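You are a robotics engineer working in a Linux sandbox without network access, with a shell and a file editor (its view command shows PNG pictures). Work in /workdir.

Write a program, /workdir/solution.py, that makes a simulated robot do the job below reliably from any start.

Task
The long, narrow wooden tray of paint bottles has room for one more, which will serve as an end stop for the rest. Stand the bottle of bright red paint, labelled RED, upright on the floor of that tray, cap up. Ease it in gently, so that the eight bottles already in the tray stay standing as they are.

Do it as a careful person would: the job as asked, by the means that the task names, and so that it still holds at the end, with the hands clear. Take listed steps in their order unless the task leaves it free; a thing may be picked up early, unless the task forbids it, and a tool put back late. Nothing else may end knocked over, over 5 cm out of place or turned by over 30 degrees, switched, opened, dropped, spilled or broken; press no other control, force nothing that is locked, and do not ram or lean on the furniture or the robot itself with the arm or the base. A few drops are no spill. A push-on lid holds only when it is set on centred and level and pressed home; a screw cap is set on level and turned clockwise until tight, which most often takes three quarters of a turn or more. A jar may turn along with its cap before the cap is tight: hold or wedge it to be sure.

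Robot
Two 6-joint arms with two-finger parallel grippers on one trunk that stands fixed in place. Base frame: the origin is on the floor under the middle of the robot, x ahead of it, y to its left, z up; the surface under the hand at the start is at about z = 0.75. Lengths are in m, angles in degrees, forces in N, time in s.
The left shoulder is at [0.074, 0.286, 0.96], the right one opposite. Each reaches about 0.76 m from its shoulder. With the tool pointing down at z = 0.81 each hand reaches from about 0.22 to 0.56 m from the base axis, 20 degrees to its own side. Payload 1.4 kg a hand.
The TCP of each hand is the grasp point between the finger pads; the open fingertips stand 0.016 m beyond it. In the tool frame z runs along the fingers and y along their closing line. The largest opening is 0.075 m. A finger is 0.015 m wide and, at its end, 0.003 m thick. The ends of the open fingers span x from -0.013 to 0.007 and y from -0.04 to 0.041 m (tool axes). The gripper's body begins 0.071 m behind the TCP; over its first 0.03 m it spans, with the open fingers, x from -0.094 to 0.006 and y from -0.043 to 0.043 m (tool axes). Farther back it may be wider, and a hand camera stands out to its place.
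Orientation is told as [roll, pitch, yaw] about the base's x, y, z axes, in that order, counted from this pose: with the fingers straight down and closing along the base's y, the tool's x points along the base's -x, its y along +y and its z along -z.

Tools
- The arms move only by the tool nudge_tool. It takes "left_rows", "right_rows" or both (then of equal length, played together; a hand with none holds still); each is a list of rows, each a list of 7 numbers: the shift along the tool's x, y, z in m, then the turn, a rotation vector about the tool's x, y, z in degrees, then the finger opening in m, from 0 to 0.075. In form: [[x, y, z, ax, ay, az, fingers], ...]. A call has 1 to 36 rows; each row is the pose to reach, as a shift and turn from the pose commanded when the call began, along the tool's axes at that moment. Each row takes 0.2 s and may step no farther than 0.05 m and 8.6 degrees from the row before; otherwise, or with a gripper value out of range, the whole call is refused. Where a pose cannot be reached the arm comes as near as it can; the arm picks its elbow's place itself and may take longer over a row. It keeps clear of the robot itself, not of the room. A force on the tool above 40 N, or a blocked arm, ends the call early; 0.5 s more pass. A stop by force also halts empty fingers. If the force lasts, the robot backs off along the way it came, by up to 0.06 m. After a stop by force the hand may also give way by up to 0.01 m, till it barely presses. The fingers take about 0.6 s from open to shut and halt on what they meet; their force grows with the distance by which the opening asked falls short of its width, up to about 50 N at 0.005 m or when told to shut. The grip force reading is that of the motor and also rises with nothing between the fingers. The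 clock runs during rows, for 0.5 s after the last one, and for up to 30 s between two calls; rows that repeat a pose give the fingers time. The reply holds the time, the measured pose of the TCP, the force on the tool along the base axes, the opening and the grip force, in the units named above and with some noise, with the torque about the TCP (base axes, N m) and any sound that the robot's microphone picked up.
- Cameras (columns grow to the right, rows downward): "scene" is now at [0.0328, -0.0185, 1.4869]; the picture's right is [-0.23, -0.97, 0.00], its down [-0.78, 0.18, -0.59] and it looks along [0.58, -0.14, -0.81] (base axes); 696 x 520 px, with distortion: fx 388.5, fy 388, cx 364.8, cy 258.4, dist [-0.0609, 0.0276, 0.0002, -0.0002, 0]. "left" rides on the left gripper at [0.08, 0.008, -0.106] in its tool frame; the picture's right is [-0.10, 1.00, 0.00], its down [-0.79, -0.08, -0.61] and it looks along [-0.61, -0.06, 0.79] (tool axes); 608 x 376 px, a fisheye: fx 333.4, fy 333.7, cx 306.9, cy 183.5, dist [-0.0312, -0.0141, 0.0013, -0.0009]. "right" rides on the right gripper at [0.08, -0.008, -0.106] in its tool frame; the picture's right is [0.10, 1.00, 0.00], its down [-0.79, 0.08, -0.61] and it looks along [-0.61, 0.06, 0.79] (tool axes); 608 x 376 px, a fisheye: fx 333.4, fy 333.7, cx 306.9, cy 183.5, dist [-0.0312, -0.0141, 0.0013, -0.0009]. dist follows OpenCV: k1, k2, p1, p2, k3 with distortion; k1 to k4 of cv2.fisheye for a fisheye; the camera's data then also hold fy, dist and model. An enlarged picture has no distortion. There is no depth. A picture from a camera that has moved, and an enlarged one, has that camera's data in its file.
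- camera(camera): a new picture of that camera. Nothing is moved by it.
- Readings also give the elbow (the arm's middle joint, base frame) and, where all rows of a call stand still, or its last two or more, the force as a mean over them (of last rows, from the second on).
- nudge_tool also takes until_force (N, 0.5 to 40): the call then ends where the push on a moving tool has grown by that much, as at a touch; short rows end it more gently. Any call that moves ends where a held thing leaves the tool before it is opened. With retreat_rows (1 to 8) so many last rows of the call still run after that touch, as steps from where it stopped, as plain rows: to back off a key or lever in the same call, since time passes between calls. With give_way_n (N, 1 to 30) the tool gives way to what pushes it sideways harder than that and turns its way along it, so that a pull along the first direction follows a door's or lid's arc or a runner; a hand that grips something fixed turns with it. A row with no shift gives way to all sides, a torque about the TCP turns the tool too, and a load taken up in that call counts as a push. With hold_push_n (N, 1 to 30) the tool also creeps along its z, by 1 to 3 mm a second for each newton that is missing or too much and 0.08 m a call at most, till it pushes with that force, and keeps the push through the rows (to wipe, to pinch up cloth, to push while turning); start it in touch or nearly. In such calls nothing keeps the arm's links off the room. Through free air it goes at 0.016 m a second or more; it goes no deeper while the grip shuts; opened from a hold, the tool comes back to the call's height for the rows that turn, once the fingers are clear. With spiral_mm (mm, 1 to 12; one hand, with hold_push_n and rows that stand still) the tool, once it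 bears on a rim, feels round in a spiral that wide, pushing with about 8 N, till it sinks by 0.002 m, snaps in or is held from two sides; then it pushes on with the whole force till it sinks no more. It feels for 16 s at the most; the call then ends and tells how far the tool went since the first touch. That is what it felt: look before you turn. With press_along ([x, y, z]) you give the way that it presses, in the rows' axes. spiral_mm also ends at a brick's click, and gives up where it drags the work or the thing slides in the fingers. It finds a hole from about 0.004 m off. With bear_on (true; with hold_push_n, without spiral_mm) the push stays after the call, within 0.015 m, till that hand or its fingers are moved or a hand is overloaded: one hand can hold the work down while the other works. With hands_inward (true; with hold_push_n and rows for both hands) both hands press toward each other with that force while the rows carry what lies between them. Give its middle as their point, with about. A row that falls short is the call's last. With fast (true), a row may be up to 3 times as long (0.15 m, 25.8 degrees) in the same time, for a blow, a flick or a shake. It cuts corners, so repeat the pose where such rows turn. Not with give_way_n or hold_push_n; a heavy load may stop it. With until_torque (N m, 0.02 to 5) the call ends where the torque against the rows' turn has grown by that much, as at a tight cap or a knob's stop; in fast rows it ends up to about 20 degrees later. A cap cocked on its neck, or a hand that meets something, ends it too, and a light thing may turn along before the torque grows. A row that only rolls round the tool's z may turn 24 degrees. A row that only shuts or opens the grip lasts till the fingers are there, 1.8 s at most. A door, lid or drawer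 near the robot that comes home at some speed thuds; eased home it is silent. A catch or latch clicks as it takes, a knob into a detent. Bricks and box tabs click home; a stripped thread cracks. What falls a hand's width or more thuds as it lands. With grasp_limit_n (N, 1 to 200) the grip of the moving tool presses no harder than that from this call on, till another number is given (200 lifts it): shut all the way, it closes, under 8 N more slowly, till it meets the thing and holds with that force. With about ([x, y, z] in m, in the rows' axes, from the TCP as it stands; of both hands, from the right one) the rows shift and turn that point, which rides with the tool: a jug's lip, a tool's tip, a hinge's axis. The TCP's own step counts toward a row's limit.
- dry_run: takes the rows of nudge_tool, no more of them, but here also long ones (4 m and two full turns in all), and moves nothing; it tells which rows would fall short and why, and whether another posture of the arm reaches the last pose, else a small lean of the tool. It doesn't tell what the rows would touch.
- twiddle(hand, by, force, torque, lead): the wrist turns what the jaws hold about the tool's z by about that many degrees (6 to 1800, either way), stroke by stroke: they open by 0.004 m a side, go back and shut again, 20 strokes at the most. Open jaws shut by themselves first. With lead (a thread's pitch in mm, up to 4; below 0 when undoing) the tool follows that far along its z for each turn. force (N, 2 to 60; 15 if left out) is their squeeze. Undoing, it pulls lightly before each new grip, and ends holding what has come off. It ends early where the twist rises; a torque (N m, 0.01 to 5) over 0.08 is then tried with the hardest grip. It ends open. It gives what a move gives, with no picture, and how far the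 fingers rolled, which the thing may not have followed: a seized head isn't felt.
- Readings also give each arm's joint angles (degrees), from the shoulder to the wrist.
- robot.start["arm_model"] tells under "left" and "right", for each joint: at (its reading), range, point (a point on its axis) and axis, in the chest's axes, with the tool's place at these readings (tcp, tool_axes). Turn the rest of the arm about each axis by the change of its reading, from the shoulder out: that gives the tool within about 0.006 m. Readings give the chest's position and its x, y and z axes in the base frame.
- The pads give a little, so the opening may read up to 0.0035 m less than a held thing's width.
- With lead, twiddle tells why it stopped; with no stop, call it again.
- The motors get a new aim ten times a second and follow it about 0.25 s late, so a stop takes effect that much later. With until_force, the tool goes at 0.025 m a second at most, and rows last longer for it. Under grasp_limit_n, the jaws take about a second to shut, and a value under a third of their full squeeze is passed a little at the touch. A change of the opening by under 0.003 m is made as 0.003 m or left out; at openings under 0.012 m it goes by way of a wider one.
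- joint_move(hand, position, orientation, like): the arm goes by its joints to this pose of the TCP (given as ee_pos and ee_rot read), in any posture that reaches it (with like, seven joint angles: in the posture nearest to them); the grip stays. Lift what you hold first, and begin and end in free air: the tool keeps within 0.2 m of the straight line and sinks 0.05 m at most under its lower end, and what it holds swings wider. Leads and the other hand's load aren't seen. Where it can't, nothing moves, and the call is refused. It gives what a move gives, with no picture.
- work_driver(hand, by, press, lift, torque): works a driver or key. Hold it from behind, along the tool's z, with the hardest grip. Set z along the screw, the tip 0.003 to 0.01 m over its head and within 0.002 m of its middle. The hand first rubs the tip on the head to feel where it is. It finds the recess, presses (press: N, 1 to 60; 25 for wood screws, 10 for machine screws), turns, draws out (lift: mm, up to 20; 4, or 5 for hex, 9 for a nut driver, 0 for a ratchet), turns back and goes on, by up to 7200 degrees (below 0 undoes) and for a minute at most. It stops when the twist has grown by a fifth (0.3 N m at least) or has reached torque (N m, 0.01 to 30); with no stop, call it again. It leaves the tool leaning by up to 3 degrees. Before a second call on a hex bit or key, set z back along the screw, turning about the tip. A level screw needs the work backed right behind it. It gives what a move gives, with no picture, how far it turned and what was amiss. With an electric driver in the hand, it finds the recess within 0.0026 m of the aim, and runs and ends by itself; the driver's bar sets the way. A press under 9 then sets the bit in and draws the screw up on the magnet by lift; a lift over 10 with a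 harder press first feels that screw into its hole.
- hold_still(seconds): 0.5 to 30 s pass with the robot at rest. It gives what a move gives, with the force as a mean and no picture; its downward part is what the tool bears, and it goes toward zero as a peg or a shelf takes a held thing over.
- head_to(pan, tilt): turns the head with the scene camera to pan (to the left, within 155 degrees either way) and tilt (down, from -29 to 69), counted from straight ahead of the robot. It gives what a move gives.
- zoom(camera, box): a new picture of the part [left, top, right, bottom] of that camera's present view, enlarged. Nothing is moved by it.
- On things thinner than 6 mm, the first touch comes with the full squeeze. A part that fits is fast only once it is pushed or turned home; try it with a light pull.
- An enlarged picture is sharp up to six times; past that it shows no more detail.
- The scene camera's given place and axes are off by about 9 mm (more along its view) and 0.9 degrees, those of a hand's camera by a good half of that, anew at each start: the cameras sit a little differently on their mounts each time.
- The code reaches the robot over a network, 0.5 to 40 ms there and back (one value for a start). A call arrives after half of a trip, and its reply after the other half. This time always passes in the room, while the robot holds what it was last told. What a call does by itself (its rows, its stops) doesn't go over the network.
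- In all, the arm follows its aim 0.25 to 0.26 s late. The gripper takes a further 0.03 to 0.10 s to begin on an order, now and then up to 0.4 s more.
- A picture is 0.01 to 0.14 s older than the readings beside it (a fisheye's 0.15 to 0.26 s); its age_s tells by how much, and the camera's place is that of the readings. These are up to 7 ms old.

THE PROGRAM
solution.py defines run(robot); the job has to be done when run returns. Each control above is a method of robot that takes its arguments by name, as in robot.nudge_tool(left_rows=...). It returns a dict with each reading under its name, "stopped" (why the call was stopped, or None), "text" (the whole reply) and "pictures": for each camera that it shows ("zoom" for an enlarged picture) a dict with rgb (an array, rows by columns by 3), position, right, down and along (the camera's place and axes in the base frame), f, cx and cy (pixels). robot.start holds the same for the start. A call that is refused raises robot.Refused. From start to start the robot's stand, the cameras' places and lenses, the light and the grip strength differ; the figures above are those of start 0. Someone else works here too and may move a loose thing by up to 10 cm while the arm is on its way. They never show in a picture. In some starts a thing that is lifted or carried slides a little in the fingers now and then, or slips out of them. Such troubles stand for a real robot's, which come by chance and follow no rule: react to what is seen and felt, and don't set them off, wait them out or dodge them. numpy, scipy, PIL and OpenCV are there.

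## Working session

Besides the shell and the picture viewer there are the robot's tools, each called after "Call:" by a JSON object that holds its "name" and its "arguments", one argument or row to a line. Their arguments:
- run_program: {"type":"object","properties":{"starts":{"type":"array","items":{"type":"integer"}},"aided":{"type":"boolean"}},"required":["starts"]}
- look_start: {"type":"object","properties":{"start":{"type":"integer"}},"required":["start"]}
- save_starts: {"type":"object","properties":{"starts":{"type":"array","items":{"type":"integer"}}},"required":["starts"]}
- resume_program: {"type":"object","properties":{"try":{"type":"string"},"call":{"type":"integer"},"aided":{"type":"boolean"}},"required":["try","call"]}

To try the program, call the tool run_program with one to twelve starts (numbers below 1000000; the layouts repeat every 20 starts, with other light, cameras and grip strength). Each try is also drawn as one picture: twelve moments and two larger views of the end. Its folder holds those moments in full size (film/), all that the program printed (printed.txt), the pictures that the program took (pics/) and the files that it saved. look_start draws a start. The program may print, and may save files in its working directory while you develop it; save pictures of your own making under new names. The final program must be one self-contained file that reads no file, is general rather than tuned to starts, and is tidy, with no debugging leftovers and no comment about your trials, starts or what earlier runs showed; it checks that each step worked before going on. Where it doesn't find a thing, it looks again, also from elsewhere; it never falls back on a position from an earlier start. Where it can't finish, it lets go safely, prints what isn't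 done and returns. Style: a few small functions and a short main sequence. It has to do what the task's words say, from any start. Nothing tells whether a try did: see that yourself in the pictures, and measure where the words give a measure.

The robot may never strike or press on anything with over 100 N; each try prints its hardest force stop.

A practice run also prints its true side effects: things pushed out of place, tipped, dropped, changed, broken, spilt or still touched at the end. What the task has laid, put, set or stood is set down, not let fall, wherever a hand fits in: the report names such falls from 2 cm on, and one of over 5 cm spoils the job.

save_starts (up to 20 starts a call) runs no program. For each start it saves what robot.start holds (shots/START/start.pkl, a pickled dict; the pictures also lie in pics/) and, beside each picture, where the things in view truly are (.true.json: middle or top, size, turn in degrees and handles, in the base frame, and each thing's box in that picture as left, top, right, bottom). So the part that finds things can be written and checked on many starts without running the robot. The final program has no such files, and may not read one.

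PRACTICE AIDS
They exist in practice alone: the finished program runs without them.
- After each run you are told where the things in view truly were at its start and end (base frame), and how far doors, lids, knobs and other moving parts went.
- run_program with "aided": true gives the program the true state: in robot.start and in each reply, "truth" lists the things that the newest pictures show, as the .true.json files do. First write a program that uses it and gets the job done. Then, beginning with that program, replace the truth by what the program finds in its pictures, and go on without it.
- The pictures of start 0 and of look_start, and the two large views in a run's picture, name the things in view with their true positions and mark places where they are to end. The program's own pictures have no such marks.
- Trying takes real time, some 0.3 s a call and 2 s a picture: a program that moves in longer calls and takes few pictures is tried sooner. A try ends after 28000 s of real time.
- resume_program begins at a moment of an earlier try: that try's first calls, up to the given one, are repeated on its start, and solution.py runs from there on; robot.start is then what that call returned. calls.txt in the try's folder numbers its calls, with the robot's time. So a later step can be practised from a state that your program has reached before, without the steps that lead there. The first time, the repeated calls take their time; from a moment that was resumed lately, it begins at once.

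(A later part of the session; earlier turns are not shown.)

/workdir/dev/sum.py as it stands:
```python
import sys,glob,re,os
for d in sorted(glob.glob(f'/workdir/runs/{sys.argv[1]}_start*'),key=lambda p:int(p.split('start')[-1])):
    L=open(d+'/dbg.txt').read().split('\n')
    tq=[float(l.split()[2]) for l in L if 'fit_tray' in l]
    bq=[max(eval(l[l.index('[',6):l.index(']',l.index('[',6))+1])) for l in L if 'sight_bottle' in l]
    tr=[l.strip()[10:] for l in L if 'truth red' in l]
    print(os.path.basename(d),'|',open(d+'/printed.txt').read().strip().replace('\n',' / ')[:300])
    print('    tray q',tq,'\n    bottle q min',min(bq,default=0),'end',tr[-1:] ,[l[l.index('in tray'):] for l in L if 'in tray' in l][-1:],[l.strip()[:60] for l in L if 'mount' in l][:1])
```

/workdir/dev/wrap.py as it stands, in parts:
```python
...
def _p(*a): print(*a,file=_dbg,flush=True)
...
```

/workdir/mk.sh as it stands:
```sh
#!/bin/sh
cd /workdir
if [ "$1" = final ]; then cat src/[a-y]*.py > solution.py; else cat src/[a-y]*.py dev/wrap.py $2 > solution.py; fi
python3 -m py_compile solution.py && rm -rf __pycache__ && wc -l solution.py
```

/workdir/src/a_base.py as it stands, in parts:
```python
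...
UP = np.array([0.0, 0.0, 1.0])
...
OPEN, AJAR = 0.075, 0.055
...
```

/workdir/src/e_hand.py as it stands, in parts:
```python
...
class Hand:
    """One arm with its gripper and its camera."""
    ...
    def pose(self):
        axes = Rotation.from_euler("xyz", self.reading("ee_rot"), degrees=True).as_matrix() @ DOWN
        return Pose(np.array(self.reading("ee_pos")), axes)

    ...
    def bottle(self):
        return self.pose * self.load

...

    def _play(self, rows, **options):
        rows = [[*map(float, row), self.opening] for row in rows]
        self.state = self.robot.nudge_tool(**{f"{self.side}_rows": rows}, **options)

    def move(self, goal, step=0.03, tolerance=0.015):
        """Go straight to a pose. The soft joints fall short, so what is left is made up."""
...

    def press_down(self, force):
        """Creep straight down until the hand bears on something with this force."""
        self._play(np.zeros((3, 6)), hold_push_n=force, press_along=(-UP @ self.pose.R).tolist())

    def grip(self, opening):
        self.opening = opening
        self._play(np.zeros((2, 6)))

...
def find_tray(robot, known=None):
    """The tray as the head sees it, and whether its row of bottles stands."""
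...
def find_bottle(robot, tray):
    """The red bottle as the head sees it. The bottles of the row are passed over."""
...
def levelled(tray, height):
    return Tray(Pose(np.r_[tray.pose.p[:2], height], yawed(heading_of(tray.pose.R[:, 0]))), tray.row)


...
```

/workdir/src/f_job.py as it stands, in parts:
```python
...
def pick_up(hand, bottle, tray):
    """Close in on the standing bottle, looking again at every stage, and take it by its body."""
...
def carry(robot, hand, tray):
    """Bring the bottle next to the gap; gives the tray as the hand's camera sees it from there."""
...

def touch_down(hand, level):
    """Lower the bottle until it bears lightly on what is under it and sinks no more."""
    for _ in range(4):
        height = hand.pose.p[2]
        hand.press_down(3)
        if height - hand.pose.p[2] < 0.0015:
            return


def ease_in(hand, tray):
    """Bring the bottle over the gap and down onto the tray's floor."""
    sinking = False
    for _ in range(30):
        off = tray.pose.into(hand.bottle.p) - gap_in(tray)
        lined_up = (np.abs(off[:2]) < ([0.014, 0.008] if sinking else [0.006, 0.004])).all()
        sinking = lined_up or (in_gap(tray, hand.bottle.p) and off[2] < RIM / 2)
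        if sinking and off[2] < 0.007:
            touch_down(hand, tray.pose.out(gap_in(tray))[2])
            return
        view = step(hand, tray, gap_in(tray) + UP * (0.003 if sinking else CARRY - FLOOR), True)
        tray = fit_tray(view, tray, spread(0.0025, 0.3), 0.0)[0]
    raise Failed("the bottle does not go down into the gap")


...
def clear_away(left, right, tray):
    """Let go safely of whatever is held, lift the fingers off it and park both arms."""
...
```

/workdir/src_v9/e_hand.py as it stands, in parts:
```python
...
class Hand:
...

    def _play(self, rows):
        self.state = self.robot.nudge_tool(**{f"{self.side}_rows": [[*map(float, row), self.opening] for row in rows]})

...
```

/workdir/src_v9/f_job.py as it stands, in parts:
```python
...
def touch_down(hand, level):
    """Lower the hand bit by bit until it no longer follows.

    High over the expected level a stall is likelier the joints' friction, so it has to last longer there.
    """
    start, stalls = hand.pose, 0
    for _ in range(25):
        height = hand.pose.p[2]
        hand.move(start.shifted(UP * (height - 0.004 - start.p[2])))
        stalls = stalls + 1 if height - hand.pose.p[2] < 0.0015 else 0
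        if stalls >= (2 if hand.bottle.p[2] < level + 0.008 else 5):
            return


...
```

Call:
{"name": "run_program", "arguments": {
  "starts": [2,3,5],
  "aided": true
}}

```text
start 2: the program ran to its end; ended at 72 s after 82 calls; force stops 0; side effects: none; picture: runs/019_start2/film.png
truly, at the start (base frame, m): red paint bottle middle [0.476, -0.253, 0.793], turned 111.0 degrees; bottle tray top [0.53, 0.318, 0.754], turned -135.0 degrees; brown paint flip lid middle [0.451, 0.239, 0.849], turned to -0.0 degrees (shut 0.0, open 150.0); rubber stamp middle [0.226, -0.622, 0.913], turned -125.0 degrees; brown paint bottle cap middle [0.451, 0.239, 0.836], turned -135.0 degrees; black paint flip lid middle [0.48, 0.268, 0.849], turned to -0.0 degrees (shut 0.0, open 150.0); black paint bottle cap middle [0.48, 0.268, 0.836], turned -135.0 degrees; brown paint bottle middle [0.451, 0.239, 0.797], turned -135.0 degrees; white paint flip lid middle [0.509, 0.297, 0.849], turned to -0.0 degrees (shut 0.0, open 150.0); white paint bottle cap middle [0.509, 0.297, 0.836], turned -135.0 degrees; short dotting tool middle [0.496, -0.455, 0.754], turned -17.0 degrees; rose window painting middle [0.379, -0.353, 0.758], turned -138.0 degrees; black paint bottle middle [0.48, 0.268, 0.797], turned -135.0 degrees; pink paint flip lid middle [0.538, 0.326, 0.849], turned to -0.0 degrees (shut 0.0, open 150.0); white paint bottle middle [0.509, 0.297, 0.797], turned -135.0 degrees; pink paint bottle cap middle [0.538, 0.326, 0.836], turned -135.0 degrees
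truly, at the end (base frame, m): red paint bottle middle [0.416, 0.207, 0.797], turned 162.0 degrees; rubber stamp middle [0.226, -0.622, 0.913], turned -125.0 degrees; mount-board title card middle [0.124, -0.689, 0.881], turned -139.0 degrees; ink pad lid middle [0.215, -0.753, 0.894], turned to -0.0 degrees (shut 0.0, open 175.0); ink pad middle [0.216, -0.753, 0.886], turned -135.0 degrees; rose window painting middle [0.379, -0.353, 0.758], turned -138.0 degrees; card drawer middle [0.179, -0.697, 0.771], slid to 0.0 (shut 0.0, open 0.24); brown paint flip lid middle [0.451, 0.239, 0.849], turned to -0.0 degrees (shut 0.0, open 150.0); black paint flip lid middle [0.48, 0.268, 0.849], turned to -0.0 degrees (shut 0.0, open 150.0); red paint flip lid middle [0.416, 0.208, 0.849], turned to -0.0 degrees (shut 0.0, open 150.0); brown paint bottle cap middle [0.451, 0.239, 0.836], turned -135.0 degrees; white paint flip lid middle [0.509, 0.297, 0.849], turned to -0.0 degrees (shut 0.0, open 150.0); black paint bottle cap middle [0.48, 0.268, 0.836], turned -135.0 degrees; red paint bottle cap middle [0.416, 0.207, 0.836], turned 162.0 degrees; white paint bottle cap middle [0.509, 0.297, 0.836], turned -135.0 degrees; pink paint flip lid middle [0.538, 0.326, 0.849], turned to -0.0 degrees (shut 0.0, open 150.0)
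truly, parts that move: brown paint flip lid turns from 0 (shut) to 150 (open) degrees: -0 at the start, -0 to -0 on the way, -0 at the end; black paint flip lid turns from 0 (shut) to 150 (open) degrees: -0 at the start, -0 to -0 on the way, -0 at the end; white paint flip lid turns from 0 (shut) to 150 (open) degrees: -0 at the start, -0 to -0 on the way, -0 at the end; pink paint flip lid turns from 0 (shut) to 150 (open) degrees: -0 at the start, -0 to -0 on the way, -0 at the end; yellow paint flip lid turns from 0 (shut) to 150 (open) degrees: -0 at the start, -0 to -0 on the way, -0 at the end; card drawer slides from 0 (shut) to 240 (open) mm: 0 at the start, 0 to 0 on the way, 0 at the end; red paint flip lid turns from 0 (shut) to 150 (open) degrees: -0 at the start, -0 to -0 on the way, -0 at the end; teal paint flip lid turns from 0 (shut) to 150 (open) degrees: -0 at the start, -0 to -0 on the way, -0 at the end
The red bottle stands in the tray.

start 3: the program ran to its end; ended at 72 s after 77 calls; force stops 0; side effects: none; picture: runs/019_start3/film.png
truly, at the start (base frame, m): red paint bottle middle [0.44, -0.359, 0.793], turned 111.0 degrees; bottle tray top [0.495, 0.212, 0.754], turned -135.0 degrees; brown paint flip lid middle [0.416, 0.133, 0.849], turned to -0.0 degrees (shut 0.0, open 150.0); red paint flip lid middle [0.441, -0.359, 0.845], turned to -0.0 degrees (shut 0.0, open 150.0); brown paint bottle cap middle [0.416, 0.133, 0.836], turned -135.0 degrees; red paint bottle cap middle [0.44, -0.359, 0.832], turned 111.0 degrees; black paint flip lid middle [0.445, 0.162, 0.849], turned to -0.0 degrees (shut 0.0, open 150.0); black paint bottle cap middle [0.445, 0.162, 0.836], turned -135.0 degrees; brown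 paint bottle middle [0.416, 0.133, 0.797], turned -135.0 degrees; orange-tipped pen middle [0.407, -0.349, 0.755], turned 119.0 degrees; teal paint flip lid middle [0.536, -0.365, 0.845], turned to -0.0 degrees (shut 0.0, open 150.0); black paint bottle middle [0.445, 0.162, 0.797], turned -135.0 degrees; white paint flip lid middle [0.474, 0.191, 0.849], turned to -0.0 degrees (shut 0.0, open 150.0); teal paint bottle cap middle [0.536, -0.365, 0.832], turned 143.0 degrees; white paint bottle cap middle [0.474, 0.191, 0.836], turned -135.0 degrees; butterfly painting middle [0.484, -0.205, 0.758], turned -135.0 degrees
truly, at the end (base frame, m): red paint bottle middle [0.382, 0.098, 0.797], turned 170.0 degrees; rubber stamp middle [0.191, -0.728, 0.913], turned -125.0 degrees; rose window painting middle [0.344, -0.459, 0.758], turned -138.0 degrees; yellow paint flip lid middle [0.515, -0.432, 0.845], turned to -0.0 degrees (shut 0.0, open 150.0); yellow paint bottle cap middle [0.515, -0.432, 0.832], turned -178.0 degrees; orange-tipped pen cap middle [0.436, -0.397, 0.755], turned 119.0 degrees; orange-tipped pen middle [0.407, -0.349, 0.755], turned 119.0 degrees; short dotting tool middle [0.461, -0.561, 0.754], turned -17.0 degrees; teal paint flip lid middle [0.536, -0.365, 0.845], turned to -0.0 degrees (shut 0.0, open 150.0); yellow paint bottle middle [0.515, -0.432, 0.793], turned -178.0 degrees; teal paint bottle cap middle [0.536, -0.365, 0.832], turned 143.0 degrees; mount-board title card middle [0.088, -0.795, 0.881], turned -139.0 degrees; teal paint bottle middle [0.536, -0.365, 0.793], turned 143.0 degrees; red-tipped pen middle [0.54, -0.513, 0.755], turned 143.0 degrees; ink pad lid middle [0.18, -0.859, 0.894], turned to -0.0 degrees (shut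 0.0, open 175.0); ink pad middle [0.18, -0.859, 0.886], turned -135.0 degrees
truly, parts that move: brown paint flip lid turns from 0 (shut) to 150 (open) degrees: -0 at the start, -0 to -0 on the way, -0 at the end; red paint flip lid turns from 0 (shut) to 150 (open) degrees: -0 at the start, -0 to -0 on the way, -0 at the end; black paint flip lid turns from 0 (shut) to 150 (open) degrees: -0 at the start, -0 to -0 on the way, -0 at the end; teal paint flip lid turns from 0 (shut) to 150 (open) degrees: -0 at the start, -0 to -0 on the way, -0 at the end; white paint flip lid turns from 0 (shut) to 150 (open) degrees: -0 at the start, -0 to -0 on the way, -0 at the end; yellow paint flip lid turns from 0 (shut) to 150 (open) degrees: -0 at the start, -0 to -0 on the way, -0 at the end; pink paint flip lid turns from 0 (shut) to 150 (open) degrees: -0 at the start, -0 to -0 on the way, -0 at the end; purple paint flip lid turns from 0 (shut) to 150 (open) degrees: -0 at the start, -0 to -0 on the way, -0 at the end
The red bottle stands in the tray.

start 5: the program ran to its end; ended at 73 s after 82 calls; force stops 0; side effects: none; picture: runs/019_start5/film.png
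truly, at the start (base frame, m): red paint bottle middle [0.476, -0.253, 0.793], turned 111.0 degrees; bottle tray top [0.53, 0.318, 0.754], turned -135.0 degrees; rubber stamp middle [0.226, -0.622, 0.913], turned -125.0 degrees; brown paint flip lid middle [0.451, 0.239, 0.849], turned to -0.0 degrees (shut 0.0, open 150.0); brown paint bottle cap middle [0.451, 0.239, 0.836], turned -135.0 degrees; black paint flip lid middle [0.48, 0.268, 0.849], turned to -0.0 degrees (shut 0.0, open 150.0); brown paint bottle middle [0.451, 0.239, 0.797], turned -135.0 degrees; black paint bottle cap middle [0.48, 0.268, 0.836], turned -135.0 degrees; rose window painting middle [0.379, -0.353, 0.758], turned -138.0 degrees; black paint bottle middle [0.48, 0.268, 0.797], turned -135.0 degrees; white paint flip lid middle [0.509, 0.297, 0.849], turned to -0.0 degrees (shut 0.0, open 150.0); mount-board title card middle [0.124, -0.689, 0.881], turned -139.0 degrees; white paint bottle cap middle [0.509, 0.297, 0.836], turned -135.0 degrees; short dotting tool middle [0.496, -0.455, 0.754], turned -17.0 degrees; ink pad lid middle [0.215, -0.753, 0.894], turned to -0.0 degrees (shut 0.0, open 175.0); ink pad middle [0.216, -0.753, 0.886], turned -135.0 degrees
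truly, at the end (base frame, m): red paint bottle middle [0.413, 0.202, 0.797], turned 163.0 degrees; rubber stamp middle [0.226, -0.622, 0.913], turned -125.0 degrees; mount-board title card middle [0.124, -0.689, 0.881], turned -139.0 degrees; ink pad lid middle [0.215, -0.753, 0.894], turned to -0.0 degrees (shut 0.0, open 175.0); ink pad middle [0.216, -0.753, 0.886], turned -135.0 degrees; rose window painting middle [0.379, -0.353, 0.758], turned -138.0 degrees; card drawer middle [0.179, -0.697, 0.771], slid to 0.0 (shut 0.0, open 0.24); brown paint flip lid middle [0.451, 0.239, 0.849], turned to -0.0 degrees (shut 0.0, open 150.0); black paint flip lid middle [0.48, 0.268, 0.849], turned to -0.0 degrees (shut 0.0, open 150.0); white paint flip lid middle [0.509, 0.297, 0.849], turned to -0.0 degrees (shut 0.0, open 150.0); brown paint bottle cap middle [0.451, 0.239, 0.836], turned -135.0 degrees; black paint bottle cap middle [0.48, 0.268, 0.836], turned -135.0 degrees; red paint flip lid middle [0.413, 0.203, 0.849], turned to -0.0 degrees (shut 0.0, open 150.0); white paint bottle cap middle [0.509, 0.297, 0.836], turned -135.0 degrees; red paint bottle cap middle [0.413, 0.202, 0.836], turned 163.0 degrees; pink paint flip lid middle [0.538, 0.326, 0.849], turned to -0.0 degrees (shut 0.0, open 150.0)
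truly, parts that move: brown paint flip lid turns from 0 (shut) to 150 (open) degrees: -0 at the start, -0 to -0 on the way, -0 at the end; black paint flip lid turns from 0 (shut) to 150 (open) degrees: -0 at the start, -0 to -0 on the way, -0 at the end; white paint flip lid turns from 0 (shut) to 150 (open) degrees: -0 at the start, -0 to -0 on the way, -0 at the end; ink pad lid turns from 0 (shut) to 175 (open) degrees: -0 at the start, -0 to -0 on the way, -0 at the end; red paint flip lid turns from 0 (shut) to 150 (open) degrees: -0 at the start, -0 to -0 on the way, -0 at the end; card drawer slides from 0 (shut) to 240 (open) mm: 0 at the start, 0 to 0 on the way, 0 at the end; yellow paint flip lid turns from 0 (shut) to 150 (open) degrees: -0 at the start, -0 to -0 on the way, -0 at the end; pink paint flip lid turns from 0 (shut) to 150 (open) degrees: -0 at the start, -0 to -0 on the way, -0 at the end
The red bottle stands in the tray.
```

```bash
cd /workdir; for s in 2 3 5; do echo "-- $s"; grep -B5 -A12 "== touch_down" runs/019_start$s/dbg.txt | grep -v "left t" | cut -c1-420; done; python3 dev/sum.py 019; python3 dev/marg.py 019
```

```text
-- 2
   hop from [44.4  3.1 11.1]
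      truth red [0.412, 0.202, 0.802] 1
[68] right t 56.8 at [409.6 210.8 819.3] err [-1.   1.5  1. ] rot [0.2, -49.1, 55.7] gap 0.0286 54.7 
   [69] sight_bottle [0.47, 0.47] [406.4 213.1 768.4] axis [ 0.9 -4. ] tcp in bottle [ 2.4  1.3 51. ] load axis -2.8 46.3
   [69] fit_tray 0.47 [375.6 182.9 759.7] moved [ 1.  -0.4  0.9] yaw 41.1 tilt 3.9
== touch_down
      truth red [0.413, 0.203, 0.797] 1
[70] right t 58.2 at [410.4 211.8 814.6] err [ 0.8  1.  -4.7] rot [0.2, -49.6, 55.7] gap 0.0286 54.9  [0.3, 0.0, 2.1] 
      truth red [0.415, 0.206, 0.797] 2
[71] right t 59.4 at [412.  215.  814.4] err [ 1.6  3.2 -0.2] rot [0.2, -50.7, 55.7] gap 0.0286 54.8  [-4.5, -4.7, 5.1] 
      truth red [0.416, 0.207, 0.797] 0
[72] right t 60.5 at [412.3 213.4 810.1] err [ 0.3 -1.6 -4.3] rot [0.3, -50.2, 55.5] gap 0.0544 0.1 
== clear_away
[73] right t 62.2 at [410.1 209.3 866. ] err [ -2.2  -4.1 -24.1] rot [0.3, -48.0, 55.6] gap 0.0544 0.0 
[75] right t 64.2 at [411.6 209.  997.6] err [ 1.5 -0.3 17.6] rot [0.2, -49.9, 55.7] gap 0.0745 0.0 
[76] right t 69.6 at [ 238.1 -476.9 1023.4] err [-1.9  3.1  3.4] rot [-0.3, -0.2, -40.4] gap 0.0745 0.1 
== find_tray
-- 3
   hop from [40.1 -0.  20.8]
      truth red [0.377, 0.093, 0.803] 1
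[63] right t 56.3 at [385.2  97.9 810.4] err [-1.6 -1.8 -1.7] rot [0.6, -42.4, 50.3] gap 0.0294 52.7 
   [64] sight_bottle [0.47, 0.47] [383.9  94.1 761.2] axis [-1.3  1.8] tcp in bottle [ 2.4  2.3 49.2] load axis 2.6 43.0
   [64] fit_tray 0.47 [357.1  63.2 751.2] moved [ 0.2 -0.5 -1.4] yaw 48.1 tilt 2.0
== touch_down
      truth red [0.379, 0.095, 0.798] 1
[65] right t 57.8 at [386.7 100.3 805.6] err [ 1.5  2.4 -4.8] rot [0.6, -42.9, 50.3] gap 0.0294 52.3  [-1.5, -0.9, 2.0] 
      truth red [0.382, 0.098, 0.797] 0
[66] right t 58.9 at [389.  103.5 804.6] err [ 2.3  3.2 -1. ] rot [0.6, -43.8, 50.3] gap 0.0294 51.8  [-0.9, -0.8, 3.1] 
[67] right t 60.1 at [388.9 103.4 804.3] err [-0.1 -0.1 -0.3] rot [0.5, -43.8, 50.3] gap 0.0554 0.1 
== clear_away
[68] right t 61.8 at [387.3 101.  867.7] err [ -1.6  -2.4 -16.6] rot [0.6, -42.4, 50.4] gap 0.0554 0.0 
[70] right t 64.1 at [387.6  99.3 979.8] err [ 0.3 -1.7 -0.2] rot [0.6, -42.6, 50.4] gap 0.0751 0.0 
[71] right t 68.6 at [ 239.2 -476.6 1019.8] err [-0.8  3.4 -0.2] rot [1.3, -0.3, -40.1] gap 0.0751 0.0 
== find_tray
   [74] fit_tray 0.67 [353.7  61.9 745.4] moved [ 0.8  0.6 -1.5] yaw 45.5 tilt 0.7
-- 5
   hop from [42.3  1.9 11.4]
      truth red [0.411, 0.2, 0.798] 1
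[69] right t 58.1 at [418.2 197.1 795.7] err [-1.3 -0.1 -1.2] rot [4.4, -47.4, 51.2] gap 0.0285 53.9 
   [70] sight_bottle [0.45, 0.32] [410.2 192.  748.2] axis [4.8 1.4] tcp in bottle [ 4.   3.9 48.1] load axis -0.1 51.4
   [70] fit_tray 0.49 [382.6 164.1 746.6] moved [ 1.7 -0.3  2.2] yaw 43.4 tilt 3.9
== touch_down
      truth red [0.413, 0.202, 0.797] 1
[71] right t 59.5 at [420.2 199.6 794.9] err [ 2.   2.5 -0.8] rot [4.4, -48.0, 51.2] gap 0.0285 53.9  [-3.2, -4.1, 3.4] 
      truth red [0.413, 0.202, 0.797] 0
[72] right t 60.7 at [420.7 199.9 795. ] err [0.5 0.3 0.1] rot [4.4, -48.2, 51.2] gap 0.0554 0.0 
== clear_away
[73] right t 62.4 at [419.2 197.2 852.2] err [ -1.5  -2.7 -22.8] rot [4.3, -46.3, 51.3] gap 0.0554 0.0 
[75] right t 64.8 at [420.9 197.7 991.6] err [ 1.7  0.5 11.6] rot [4.4, -47.6, 51.3] gap 0.075 0.0 
[76] right t 70.1 at [ 238.7 -479.4 1021.8] err [-1.3  0.6  1.8] rot [0.4, -0.2, -40.2] gap 0.075 0.1 
== find_tray
   [79] fit_tray 0.68 [379.  167.8 749.4] moved [ 0.6  0.7 -1. ] yaw 44.8 tilt 0.5
   [79] row_stands True
019_start2 | The red bottle stands in the tray.
    tray q [0.66, 0.18, 0.53, 0.55, 0.51, 0.55, 0.53, 0.55, 0.6, 0.44, 0.42, 0.37, 0.46, 0.47, 0.47, 0.65] 
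    bottle q min 0.47 end ['[0.416, 0.207, 0.797] 0'] ['in tray [51.7  1.6  5.4]'] ['mount [-9.3  4.7  2.7] [-0.3  0.1  0.1]']
019_start3 | The red bottle stands in the tray.
    tray q [0.61, 0.14, 0.62, 0.54, 0.52, 0.5, 0.5, 0.63, 0.49, 0.48, 0.51, 0.47, 0.67] 
    bottle q min 0.47 end ['[0.382, 0.098, 0.797] 0'] ['in tray [46.6 -2.5  3.7]'] ['mount [ 1.5  4.6 -1.8] [ 0.  -0.1 -0. ]']
019_start5 | The red bottle stands in the tray.
    tray q [0.66, 0.17, 0.58, 0.58, 0.58, 0.55, 0.56, 0.59, 0.42, 0.4, 0.37, 0.36, 0.46, 0.49, 0.68] 
    bottle q min 0.41 end ['[0.413, 0.202, 0.797] 0'] ['in tray [42.2 -0.3  3.9]'] ['mount [-9.8 -4.2  1.7] [ 0.2 -0.  -0.1]']
019_start2 carry z 26 48 cross z [34. 34.] desc x [41. 48.] y [1. 3.] tilt 2 {}
019_start3 carry z 29 43 cross z [37. 37.] desc x [40. 47.] y [-1. -1.] tilt 1 {}
019_start5 carry z 24 44 cross z [36. 36.] desc x [40. 42.] y [1. 1.] tilt 3 {'orange-tipped pen': 8}
```

```bash
cd /workdir; cat > dev/x_press.py <<'E'
def _run(robot):
    left,right=Hand(robot,'left'),Hand(robot,'right'); clear_away(left,right,None)
    tray=find_tray(robot)[0]; b=find_bottle(robot,tray); pick_up(right,b,tray); lv=right.bottle.p[2]
    near=carry(robot,right,levelled(tray,lv))
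    top=right.pose
    for n,f in ((3,1),(3,2),(6,1),(10,1),(10,2),(15,.5),(15,1.5)):
        _p('#### rows',n,'force',f)
        for i in range(8):
            z=right.pose.p[2]
            right._play(np.zeros((n,6)),hold_push_n=f,press_along=(-UP@right.pose.R).tolist())
            if z-right.pose.p[2]<.0015: break
        _p(right.state['text'][:600].replace('\n',' | ')) if n==3 and f==1 else 0
        right.move(top,.012,.004)
    touch_down(right,0); right.grip(AJAR); clear_away(left,right,None)
E
./mk.sh dev dev/x_press.py
```

```text
870 solution.py
```

Call:
{"name": "run_program", "arguments": {
  "starts": [8,9],
  "aided": true
}}

```text
start 8: the program crashed; ended at 87 s after 80 calls; force stops 0; side effects: paint red is still touched; picture: runs/020_start8/film.png
truly, at the start (base frame, m): red paint bottle middle [0.476, -0.253, 0.793], turned 111.0 degrees; bottle tray top [0.53, 0.318, 0.754], turned -135.0 degrees; rubber stamp middle [0.226, -0.622, 0.913], turned -125.0 degrees; brown paint flip lid middle [0.451, 0.239, 0.849], turned to -0.0 degrees (shut 0.0, open 150.0); brown paint bottle cap middle [0.451, 0.239, 0.836], turned -135.0 degrees; black paint flip lid middle [0.48, 0.268, 0.849], turned to -0.0 degrees (shut 0.0, open 150.0); brown paint bottle middle [0.451, 0.239, 0.797], turned -135.0 degrees; black paint bottle cap middle [0.48, 0.268, 0.836], turned -135.0 degrees; rose window painting middle [0.379, -0.353, 0.758], turned -138.0 degrees; mount-board title card middle [0.124, -0.689, 0.881], turned -139.0 degrees; black paint bottle middle [0.48, 0.268, 0.797], turned -135.0 degrees; white paint flip lid middle [0.509, 0.297, 0.849], turned to -0.0 degrees (shut 0.0, open 150.0); white paint bottle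 cap middle [0.509, 0.297, 0.836], turned -135.0 degrees; ink pad lid middle [0.215, -0.753, 0.894], turned to -0.0 degrees (shut 0.0, open 175.0); ink pad middle [0.216, -0.753, 0.886], turned -135.0 degrees; short dotting tool middle [0.496, -0.455, 0.754], turned -17.0 degrees
truly, at the end (base frame, m): red paint bottle middle [0.467, 0.147, 0.825], turned 152.0 degrees; bottle tray top [0.53, 0.318, 0.754], turned -135.0 degrees; red paint bottle cap middle [0.468, 0.148, 0.864], turned 152.0 degrees; red paint flip lid middle [0.468, 0.149, 0.877], turned to -0.0 degrees (shut 0.0, open 150.0); brown paint bottle cap middle [0.451, 0.239, 0.836], turned -135.0 degrees; brown paint flip lid middle [0.451, 0.239, 0.849], turned to -0.0 degrees (shut 0.0, open 150.0); brown paint bottle middle [0.451, 0.239, 0.797], turned -135.0 degrees; black paint bottle cap middle [0.48, 0.268, 0.836], turned -135.0 degrees; black paint flip lid middle [0.48, 0.268, 0.849], turned to -0.0 degrees (shut 0.0, open 150.0); black paint bottle middle [0.48, 0.268, 0.797], turned -135.0 degrees; white paint bottle cap middle [0.509, 0.297, 0.836], turned -135.0 degrees; white paint flip lid middle [0.509, 0.297, 0.849], turned to -0.0 degrees (shut 0.0, open 150.0); white paint bottle middle [0.509, 0.297, 0.797], turned -135.0 degrees; pink paint bottle cap middle [0.538, 0.326, 0.836], turned -135.0 degrees; pink paint flip lid middle [0.538, 0.326, 0.849], turned to -0.0 degrees (shut 0.0, open 150.0); pink paint bottle middle [0.538, 0.326, 0.797], turned -135.0 degrees
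truly, parts that move: brown paint flip lid turns from 0 (shut) to 150 (open) degrees: -0 at the start, -0 to -0 on the way, -0 at the end; black paint flip lid turns from 0 (shut) to 150 (open) degrees: -0 at the start, -0 to -0 on the way, -0 at the end; white paint flip lid turns from 0 (shut) to 150 (open) degrees: -0 at the start, -0 to -0 on the way, -0 at the end; ink pad lid turns from 0 (shut) to 175 (open) degrees: -0 at the start, -0 to -0 on the way, -0 at the end; red paint flip lid turns from 0 (shut) to 150 (open) degrees: -0 at the start, -0 to -0 on the way, -0 at the end; card drawer slides from 0 (shut) to 240 (open) mm: 0 at the start, 0 to 0 on the way, 0 at the end; yellow paint flip lid turns from 0 (shut) to 150 (open) degrees: -0 at the start, -0 to -0 on the way, -0 at the end; pink paint flip lid turns from 0 (shut) to 150 (open) degrees: -0 at the start, -0 to -0 on the way, -0 at the end
Traceback (most recent call last):
  File "solution.py", line 854, in run
    try: _run(_R)
         ~~~~^^^^
  File "solution.py", line 866, in _run
    right._play(np.zeros((n,6)),hold_push_n=f,press_along=(-UP@right.pose.R).tolist())
    ~~~~~~~~~~~^^^^^^^^^^^^^^^^^^^^^^^^^^^^^^^^^^^^^^^^^^^^^^^^^^^^^^^^^^^^^^^^^^^^^^^
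  File "solution.py", line 844, in _play1
    b=s.pose; _play0(s,rows,**k); g=b.out(np.array(rows)[-1][:3])
              ~~~~~~^^^^^^^^^^^^
  File "solution.py", line 498, in _play
    self.state = self.robot.nudge_tool(**{f"{self.side}_rows": rows}, **options)
                 ~~~~~~~~~~~~~~~~~~~~~^^^^^^^^^^^^^^^^^^^^^^^^^^^^^^^^^^^^^^^^^^
  File "solution.py", line 811, in f
    o=getattr(s.r,n)(**k); s.L.append((n,k,o))
Refused: 0.5 is not a number from 1 to 30

start 9: the program crashed; ended at 87 s after 78 calls; force stops 0; side effects: paint red is still touched; picture: runs/020_start9/film.png
truly, at the start (base frame, m): red paint bottle middle [0.44, -0.359, 0.793], turned 111.0 degrees; bottle tray top [0.495, 0.212, 0.754], turned -135.0 degrees; brown paint flip lid middle [0.416, 0.133, 0.849], turned to -0.0 degrees (shut 0.0, open 150.0); brown paint bottle cap middle [0.416, 0.133, 0.836], turned -135.0 degrees; black paint flip lid middle [0.445, 0.162, 0.849], turned to -0.0 degrees (shut 0.0, open 150.0); brown paint bottle middle [0.416, 0.133, 0.797], turned -135.0 degrees; black paint bottle cap middle [0.445, 0.162, 0.836], turned -135.0 degrees; black paint bottle middle [0.445, 0.162, 0.797], turned -135.0 degrees; white paint flip lid middle [0.474, 0.191, 0.849], turned to -0.0 degrees (shut 0.0, open 150.0); white paint bottle cap middle [0.474, 0.191, 0.836], turned -135.0 degrees; rose window painting middle [0.344, -0.459, 0.758], turned -138.0 degrees; white paint bottle middle [0.474, 0.191, 0.797], turned -135.0 degrees; rubber stamp middle [0.191, -0.728, 0.913], turned -125.0 degrees; pink paint flip lid middle [0.502, 0.22, 0.849], turned to -0.0 degrees (shut 0.0, open 150.0); pink paint bottle cap middle [0.503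, 0.22, 0.836], turned -135.0 degrees; red paint flip lid middle [0.441, -0.359, 0.845], turned to -0.0 degrees (shut 0.0, open 150.0)
truly, at the end (base frame, m): red paint bottle middle [0.431, 0.046, 0.828], turned 165.0 degrees; bottle tray top [0.495, 0.212, 0.754], turned -135.0 degrees; red paint bottle cap middle [0.431, 0.047, 0.868], turned 165.0 degrees; red paint flip lid middle [0.431, 0.048, 0.88], turned to -0.0 degrees (shut 0.0, open 150.0); brown paint bottle cap middle [0.416, 0.133, 0.836], turned -135.0 degrees; brown paint flip lid middle [0.416, 0.133, 0.849], turned to -0.0 degrees (shut 0.0, open 150.0); brown paint bottle middle [0.416, 0.133, 0.797], turned -135.0 degrees; black paint bottle cap middle [0.445, 0.162, 0.836], turned -135.0 degrees; black paint flip lid middle [0.445, 0.162, 0.849], turned to -0.0 degrees (shut 0.0, open 150.0); black paint bottle middle [0.445, 0.162, 0.797], turned -135.0 degrees; white paint bottle cap middle [0.474, 0.191, 0.836], turned -135.0 degrees; white paint flip lid middle [0.474, 0.191, 0.849], turned to -0.0 degrees (shut 0.0, open 150.0); white paint bottle middle [0.474, 0.191, 0.797], turned -135.0 degrees; pink paint bottle cap middle [0.503, 0.22, 0.836], turned -135.0 degrees; pink paint flip lid middle [0.502, 0.22, 0.849], turned to -0.0 degrees (shut 0.0, open 150.0); pink paint bottle middle [0.503, 0.22, 0.797], turned -135.0 degrees
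truly, parts that move: brown paint flip lid turns from 0 (shut) to 150 (open) degrees: -0 at the start, -0 to -0 on the way, -0 at the end; black paint flip lid turns from 0 (shut) to 150 (open) degrees: -0 at the start, -0 to -0 on the way, -0 at the end; white paint flip lid turns from 0 (shut) to 150 (open) degrees: -0 at the start, -0 to -0 on the way, -0 at the end; pink paint flip lid turns from 0 (shut) to 150 (open) degrees: -0 at the start, -0 to -0 on the way, -0 at the end; red paint flip lid turns from 0 (shut) to 150 (open) degrees: -0 at the start, -0 to -0 on the way, -0 at the end; yellow paint flip lid turns from 0 (shut) to 150 (open) degrees: -0 at the start, -0 to -0 on the way, -0 at the end; teal paint flip lid turns from 0 (shut) to 150 (open) degrees: -0 at the start, -0 to -0 on the way, -0 at the end
Traceback (most recent call last):
  File "solution.py", line 854, in run
    try: _run(_R)
         ~~~~^^^^
  File "solution.py", line 866, in _run
    right._play(np.zeros((n,6)),hold_push_n=f,press_along=(-UP@right.pose.R).tolist())
    ~~~~~~~~~~~^^^^^^^^^^^^^^^^^^^^^^^^^^^^^^^^^^^^^^^^^^^^^^^^^^^^^^^^^^^^^^^^^^^^^^^
  File "solution.py", line 844, in _play1
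    b=s.pose; _play0(s,rows,**k); g=b.out(np.array(rows)[-1][:3])
              ~~~~~~^^^^^^^^^^^^
  File "solution.py", line 498, in _play
    self.state = self.robot.nudge_tool(**{f"{self.side}_rows": rows}, **options)
                 ~~~~~~~~~~~~~~~~~~~~~^^^^^^^^^^^^^^^^^^^^^^^^^^^^^^^^^^^^^^^^^^
  File "solution.py", line 811, in f
    o=getattr(s.r,n)(**k); s.L.append((n,k,o))
Refused: 0.5 is not a number from 1 to 30
```

```bash
cd /workdir; for s in 8 9; do echo "-- $s"; sed -n '/####/,/touch_down/p' runs/020_start$s/dbg.txt | sed 's/right t //; s/gap [0-9. ]*//; s/      truth red/   T/' | cut -c1-300; done
```

```text
-- 8
#### rows 3 force 1
   T [0.469, 0.148, 0.823] 1
[52] 46.3 at [483.9 143.6 816.3] err [-0.3  0.5 -5.4] rot [-0.1, -46.6, 46.4] [1.3, 0.9, -0.3] 
   T [0.47, 0.148, 0.816] 1
[53] 47.5 at [485.  143.7 808.8] err [ 1.1  0.1 -7.5] rot [-0.1, -46.6, 46.3] [-4.9, -4.3, 1.8] 
   T [0.47, 0.149, 0.809] 1
[54] 48.7 at [484.7 145.  802. ] err [-0.3  1.3 -6.8] rot [-0.1, -46.8, 46.4] [-4.9, -4.1, 1.4] 
   T [0.47, 0.149, 0.802] 1
[55] 49.8 at [485.3 145.1 795.2] err [ 0.6  0.1 -6.8] rot [-0.1, -46.9, 46.4] [-0.2, -0.8, 2.0] 
   T [0.47, 0.149, 0.794] 1
[56] 50.9 at [484.5 145.1 786.3] err [-0.8  0.  -8.9] rot [-0.1, -46.7, 46.4] [-1.4, -1.6, 0.5] 
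   T [0.472, 0.151, 0.793] 1
[57] 52.0 at [486.9 147.1 785.8] err [ 2.4  2.  -0.5] rot [-0.1, -47.5, 46.4] [-2.7, -1.9, 2.2] 
clock: 52.0 | left_ee_pos: [0.2403, 0.4803, 1.0205] | left_ee_rot: [0.1, -0.1, 40.1] | left_contact_force: [-0.6, -2.0, -1.1] | left_mean force: [-0.95, -1.28, -0.69] | left_torque: [0.06, -0.01, 0.02] | left_finger_gap: 0.0751 | left_finger_force: 0.0 | left_joint angles: [-44.2, 6.3, 0.0, 88.6, 84
   T [0.466, 0.144, 0.805] 2
[58] 53.3 at [480.3 139.8 798.6] err [ -3.9  -3.3 -23.1] rot [-0.1, -45.7, 46.4] 
   T [0.466, 0.145, 0.824] 2
[59] 54.2 at [482.1 139.6 817. ] err [-2.1 -3.5 -4.7] rot [-0.1, -45.6, 46.4] 
   T [0.469, 0.148, 0.829] 1
[60] 54.9 at [484.  143.6 822.7] err [-0.2  0.5  1. ] rot [-0.1, -46.9, 46.4] 
#### rows 3 force 2
   T [0.47, 0.149, 0.831] 1
[61] 56.0 at [485.2 144.9 823.9] err [1.2 1.3 1.2] rot [-0.1, -47.4, 46.4] [2.0, 0.7, -0.5] 
   T [0.47, 0.149, 0.83] 1
[62] 56.8 at [485.3 144.6 823.2] err [1.1 1.5 1.5] rot [-0.1, -47.6, 46.5] 
#### rows 6 force 1
   T [0.472, 0.151, 0.824] 1
[63] 58.5 at [486.6 147.1 817.3] err [ 1.3  2.5 -5.9] rot [-0.2, -48.4, 46.6] [3.6, 4.4, 0.3] 
   T [0.472, 0.151, 0.808] 1
[64] 60.2 at [487.1 146.9 800.1] err [  0.5  -0.2 -17.2] rot [-0.1, -48.5, 46.5] [-0.1, 1.0, 1.5] 
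   T [0.473, 0.152, 0.793] 2
[65] 61.9 at [487.9 147.9 785.7] err [  0.8   1.  -14.4] rot [-0.2, -48.8, 46.5] [-0.5, -1.0, 1.5] 
   T [0.476, 0.156, 0.794] 3
[66] 63.6 at [491.1 151.7 785.4] err [ 3.2  3.8 -0.3] rot [-0.2, -50.3, 46.5] [-2.4, -3.1, 3.7] 
   T [0.461, 0.14, 0.794] 4
[67] 64.9 at [477.3 134.1 788.7] err [ -6.9  -9.  -33. ] rot [-0.3, -43.4, 46.5] 
   T [0.468, 0.147, 0.829] 1
[68] 66.0 at [482.6 142.6 822. ] err [-1.6 -0.5  0.3] rot [0.1, -46.7, 46.3] 
#### rows 10 force 1
   T [0.472, 0.152, 0.821] 1
[69] 68.5 at [487.2 147.4 813.5] err [ 4.6  4.8 -8.5] rot [0.1, -48.3, 46.2] [-1.6, -1.1, 0.7] 
   T [0.473, 0.153, 0.793] 1
[70] 71.0 at [488.2 148.6 785.8] err [  1.    1.2 -27.7] rot [0.1, -48.6, 46.2] [-0.3, -0.2, 2.1] 
   T [0.477, 0.157, 0.794] 3
[71] 73.6 at [492.3 153.1 785.4] err [ 4.1  4.5 -0.4] rot [0.1, -50.4, 46.2] [-4.0, -4.8, 4.3] 
   T [0.463, 0.142, 0.795] 3
[72] 74.9 at [478.1 136.4 789.3] err [ -6.1  -6.7 -32.4] rot [-0.1, -44.2, 46.4] 
   T [0.466, 0.146, 0.824] 2
[73] 76.0 at [482.1 141.  818.4] err [-2.1 -2.1 -3.3] rot [0.0, -45.9, 46.4] 
   T [0.469, 0.149, 0.83] 1
[74] 76.7 at [484.  143.8 823.9] err [-0.2  0.7  2.2] rot [0.1, -46.9, 46.4] 
#### rows 10 force 2
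   T [0.473, 0.153, 0.822] 2
[75] 79.2 at [489.3 147.8 814. ] err [ 5.3  4.  -9.9] rot [0.0, -48.9, 46.4] [-2.0, -0.9, 2.7] 
   T [0.474, 0.154, 0.793] 2
[76] 81.7 at [490.1 148.7 785.9] err [  0.8   0.9 -28.1] rot [0.0, -49.2, 46.3] [1.3, 1.7, 0.7] 
   T [0.477, 0.158, 0.794] 3
[77] 84.2 at [493.2 152.9 785.4] err [ 3.1  4.2 -0.5] rot [0.0, -50.7, 46.4] [-3.0, -2.6, 5.3] 
   T [0.463, 0.141, 0.794] 4
[78] 85.5 at [477.5 136.5 787.7] err [ -6.7  -6.6 -34. ] rot [-0.2, -44.1, 46.6] 
   T [0.467, 0.147, 0.825] 2
[79] 86.7 at [483.1 141.6 818.8] err [-1.1 -1.5 -2.9] rot [-0.1, -46.0, 46.5] 
#### rows 15 force 0.5
Traceback (most recent call last):
  File "solution.py", line 854, in run
    try: _run(_R)
         ~~~~^^^^
  File "solution.py", line 866, in _run
    right._play(np.zeros((n,6)),hold_push_n=f,press_along=(-UP@right.pose.R).tolist())
    ~~~~~~~~~~~^^^^^^^^^^^^^^^^^^^^^^^^^^^^^^^^^^^^^^^^^^^^^^^^^^^^^^^^^^^^^^^^^^^^^^^
  File "solution.py", line 844, in _play1
    b=s.pose; _play0(s,rows,**k); g=b.out(np.array(rows)[-1][:3])
              ~~~~~~^^^^^^^^^^^^
  File "solution.py", line 498, in _play
    self.state = self.robot.nudge_tool(**{f"{self.side}_rows": rows}, **options)
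                 ~~~~~~~~~~~~~~~~~~~~~^^^^^^^^^^^^^^^^^^^^^^^^^^^^^^^^^^^^^^^^^^
  File "solution.py", line 811, in f
    o=getattr(s.r,n)(**k); s.L.append((n,k,o))
Refused: 0.5 is not a number from 1 to 30

-- 9
#### rows 3 force 1
   T [0.432, 0.046, 0.822] 2
[52] 47.3 at [432.3  52.8 829.7] err [-1.   0.1 -7.4] rot [0.0, -42.2, 43.4] [-0.8, -1.4, 1.5] 
   T [0.434, 0.048, 0.817] 2
[53] 48.4 at [434.3  54.5 824.8] err [ 2.   1.7 -4.9] rot [0.0, -42.7, 43.4] [-1.8, -0.1, 1.4] 
   T [0.434, 0.048, 0.81] 2
[54] 49.5 at [435.   54.6 817.6] err [ 0.7  0.1 -7.2] rot [0.0, -42.7, 43.3] [0.4, -0.2, 3.5] 
   T [0.434, 0.048, 0.801] 2
[55] 50.6 at [434.1  54.9 809.1] err [-0.9  0.3 -8.5] rot [0.0, -42.6, 43.4] [-1.4, -1.8, 2.3] 
   T [0.434, 0.049, 0.794] 2
[56] 51.7 at [434.9  55.8 802.2] err [ 0.8  0.9 -6.9] rot [0.0, -42.8, 43.4] [0.2, 0.3, 2.6] 
   T [0.437, 0.051, 0.793] 1
[57] 52.9 at [437.1  58.1 800.9] err [ 2.2  2.3 -1.3] rot [0.0, -43.7, 43.4] [0.8, -1.0, 2.7] 
clock: 52.9 | left_ee_pos: [0.2399, 0.4784, 1.0232] | left_ee_rot: [-0.6, -0.7, 40.1] | left_contact_force: [-1.2, -0.5, -0.7] | left_mean force: [-1.13, -1.51, -0.77] | left_torque: [0.05, 0.01, 0.07] | left_finger_gap: 0.0749 | left_finger_force: 0.1 | left_joint angles: [-44.4, 5.6, 0.0, 88.7, 85
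   T [0.425, 0.04, 0.808] 3
[58] 54.2 at [426.4  47.2 816.4] err [ -6.9  -5.5 -20.7] rot [-0.1, -40.8, 43.5] 
   T [0.431, 0.046, 0.828] 2
[59] 55.1 at [432.9  52.4 836.8] err [-0.4 -0.3 -0.3] rot [0.1, -42.5, 43.5] 
#### rows 3 force 2
   T [0.432, 0.047, 0.829] 2
[60] 56.2 at [434.1  53.3 837.2] err [1.2 0.9 0.4] rot [0.1, -42.9, 43.4] [0.2, 0.5, -0.4] 
   T [0.433, 0.048, 0.829] 1
[61] 56.9 at [434.3  53.9 837.6] err [1.  1.2 0.5] rot [0.1, -43.2, 43.4] 
#### rows 6 force 1
   T [0.434, 0.049, 0.819] 1
[62] 58.6 at [434.9  54.9 827. ] err [  0.6   1.  -10.6] rot [0.1, -43.9, 43.4] [0.5, -0.3, 2.0] 
   T [0.434, 0.049, 0.801] 1
[63] 60.3 at [435.3  55.  809.3] err [  0.4   0.1 -17.7] rot [0.1, -43.9, 43.4] [0.7, 1.0, 1.1] 
   T [0.437, 0.051, 0.793] 2
[64] 62.1 at [437.6  57.8 800.9] err [ 2.3  2.8 -8.4] rot [0.1, -44.9, 43.4] [-1.4, -0.7, 2.4] 
   T [0.439, 0.054, 0.793] 2
[65] 63.8 at [439.9  59.8 800.8] err [ 2.3  2.  -0.1] rot [0.1, -45.7, 43.4] [-1.9, -1.7, 4.0] 
   T [0.424, 0.039, 0.803] 4
[66] 65.1 at [425.3  45.4 811.4] err [ -8.   -7.3 -25.7] rot [-0.1, -39.9, 43.5] 
   T [0.432, 0.046, 0.828] 2
[67] 66.2 at [433.   52.1 836.9] err [-0.3 -0.6 -0.2] rot [-0.1, -42.6, 43.4] 
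#### rows 10 force 1
   T [0.436, 0.05, 0.815] 1
[68] 68.7 at [436.8  55.6 822.9] err [  3.8   3.5 -14. ] rot [-0.1, -43.9, 43.4] [0.2, -0.2, 0.8] 
   T [0.438, 0.052, 0.793] 2
[69] 71.2 at [439.3  58.1 801.3] err [  2.5   2.5 -21.6] rot [-0.1, -44.7, 43.4] [0.0, -0.3, 3.1] 
   T [0.442, 0.056, 0.794] 3
[70] 73.7 at [443.3  61.9 801. ] err [ 4.   3.8 -0.3] rot [-0.1, -46.2, 43.3] [-1.3, -0.4, 4.4] 
   T [0.422, 0.037, 0.802] 5
[71] 75.3 at [423.8  43.4 809.9] err [ -9.5  -9.3 -27.2] rot [-0.1, -39.1, 43.6] 
   T [0.433, 0.047, 0.828] 2
[72] 76.6 at [434.1  53.2 836.7] err [ 0.8  0.5 -0.4] rot [-0.1, -42.6, 43.6] 
#### rows 10 force 2
   T [0.437, 0.051, 0.815] 2
[73] 79.1 at [438.6  57.6 822.9] err [  4.5   4.4 -13.8] rot [-0.1, -44.2, 43.5] [-0.4, -0.1, 2.6] 
   T [0.441, 0.055, 0.793] 2
[74] 81.6 at [442.   60.7 801.3] err [  3.4   3.1 -21.6] rot [-0.1, -45.3, 43.5] [-0.9, -0.4, 2.4] 
   T [0.444, 0.057, 0.794] 3
[75] 84.1 at [444.6  62.8 801.1] err [ 2.6  2.1 -0.2] rot [-0.1, -46.4, 43.4] [-0.3, -1.2, 4.0] 
   T [0.423, 0.038, 0.801] 5
[76] 85.4 at [424.6  44.8 809.4] err [ -8.7  -7.9 -27.7] rot [-0.1, -39.5, 43.6] 
   T [0.431, 0.046, 0.828] 2
[77] 86.5 at [432.9  51.8 836.7] err [-0.4 -0.9 -0.4] rot [0.1, -42.4, 43.5] 
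#### rows 15 force 0.5
Traceback (most recent call last):
  File "solution.py", line 854, in run
    try: _run(_R)
         ~~~~^^^^
  File "solution.py", line 866, in _run
    right._play(np.zeros((n,6)),hold_push_n=f,press_along=(-UP@right.pose.R).tolist())
    ~~~~~~~~~~~^^^^^^^^^^^^^^^^^^^^^^^^^^^^^^^^^^^^^^^^^^^^^^^^^^^^^^^^^^^^^^^^^^^^^^^
  File "solution.py", line 844, in _play1
    b=s.pose; _play0(s,rows,**k); g=b.out(np.array(rows)[-1][:3])
              ~~~~~~^^^^^^^^^^^^
  File "solution.py", line 498, in _play
    self.state = self.robot.nudge_tool(**{f"{self.side}_rows": rows}, **options)
                 ~~~~~~~~~~~~~~~~~~~~~^^^^^^^^^^^^^^^^^^^^^^^^^^^^^^^^^^^^^^^^^^
  File "solution.py", line 811, in f
    o=getattr(s.r,n)(**k); s.L.append((n,k,o))
Refused: 0.5 is not a number from 1 to 30
```

```bash
cd /workdir; python3 - <<'E'
o=open('src_v9/f_job.py').read(); p='src/f_job.py'; s=open(p).read()
old=s[s.index("def touch_down"):s.index("def ease_in")]
new=o[o.index("def touch_down"):o.index("def ease_in")].replace("(2 if hand.bottle.p[2] < level + 0.008 else 5)","(3 if hand.bottle.p[2] < level + 0.008 else 6)").replace("range(25)","range(30)")
open(p,'w').write(s.replace(old,new))
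p='src/e_hand.py'; s=open(p).read()
a=s.index("    def press_down"); b=s.index("    def grip(self")
s=s[:a]+s[b:]
s=s.replace("def _play(self, rows, **options):","def _play(self, rows):").replace(": rows}, **options)",": rows})")
open(p,'w').write(s)
E
diff -r src_v9 src; ./mk.sh dev
```

```text
diff -r src_v9/a_base.py src/a_base.py
33c33,34
< LEAN = 43  # degrees; leaning forward, the hand reaches farther and its camera sees the bottle whole
---
> # Leaning forward, the hand reaches farther and its camera sees the bottle whole: degrees by distance from that axis.
> REACHES, LEANS = (0.55, 0.61), (43, 48)
diff -r src_v9/d_tray.py src/d_tray.py
77,80c77,79
<     """How clearly a bottle at this pose shows paint between a paler label and a paler cap."""
<     label, body, cap = (share(view, view.blue, pose, band, unseen=unseen)
<                         for band, unseen in ((LABEL, np.inf), (BODY, 20), (CAP, 0)))
<     return np.clip(min(label, cap) / (body + 5) - 0.7, 0, 1)
---
>     """How clearly a bottle at this pose shows paint beside a paler label and cap, of which one may be hidden."""
>     pale = min(share(view, view.blue, pose, band, unseen=np.inf) for band in (LABEL, CAP))
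>     return np.clip(pale / (share(view, view.blue, pose, BODY, unseen=20) + 5) - 0.7, 0, 1) if pale < np.inf else 0.0
diff -r src_v9/e_hand.py src/e_hand.py
15a16
>         self.lean = None  # the fingers' lean at which they took it
37c38,39
<         self.state = self.robot.nudge_tool(**{f"{self.side}_rows": [[*map(float, row), self.opening] for row in rows]})
---
>         rows = [[*map(float, row), self.opening] for row in rows]
>         self.state = self.robot.nudge_tool(**{f"{self.side}_rows": rows})
diff -r src_v9/f_job.py src/f_job.py
3c3
< def pick_up(hand, bottle):
---
> def pick_up(hand, bottle, tray):
4a5
>     hand.lean = np.interp(np.linalg.norm((tray.pose.out(gap_in(tray)) - SHOULDER)[:2]), REACHES, LEANS)
6c7
<     forward, axes = yawed(heading)[:, 0], tool_axes(heading, LEAN)
---
>     forward, axes = yawed(heading)[:, 0], tool_axes(heading, hand.lean)
37c38
<     axes = tool_axes(heading, LEAN)
---
>     axes = tool_axes(heading, hand.lean)
98c99
<     for _ in range(25):
---
>     for _ in range(30):
102c103
<         if stalls >= (2 if hand.bottle.p[2] < level + 0.008 else 5):
---
>         if stalls >= (3 if hand.bottle.p[2] < level + 0.008 else 6):
156c157
<                 pick_up(right, bottle)
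---
>                 pick_up(right, bottle, tray)
857 solution.py
```

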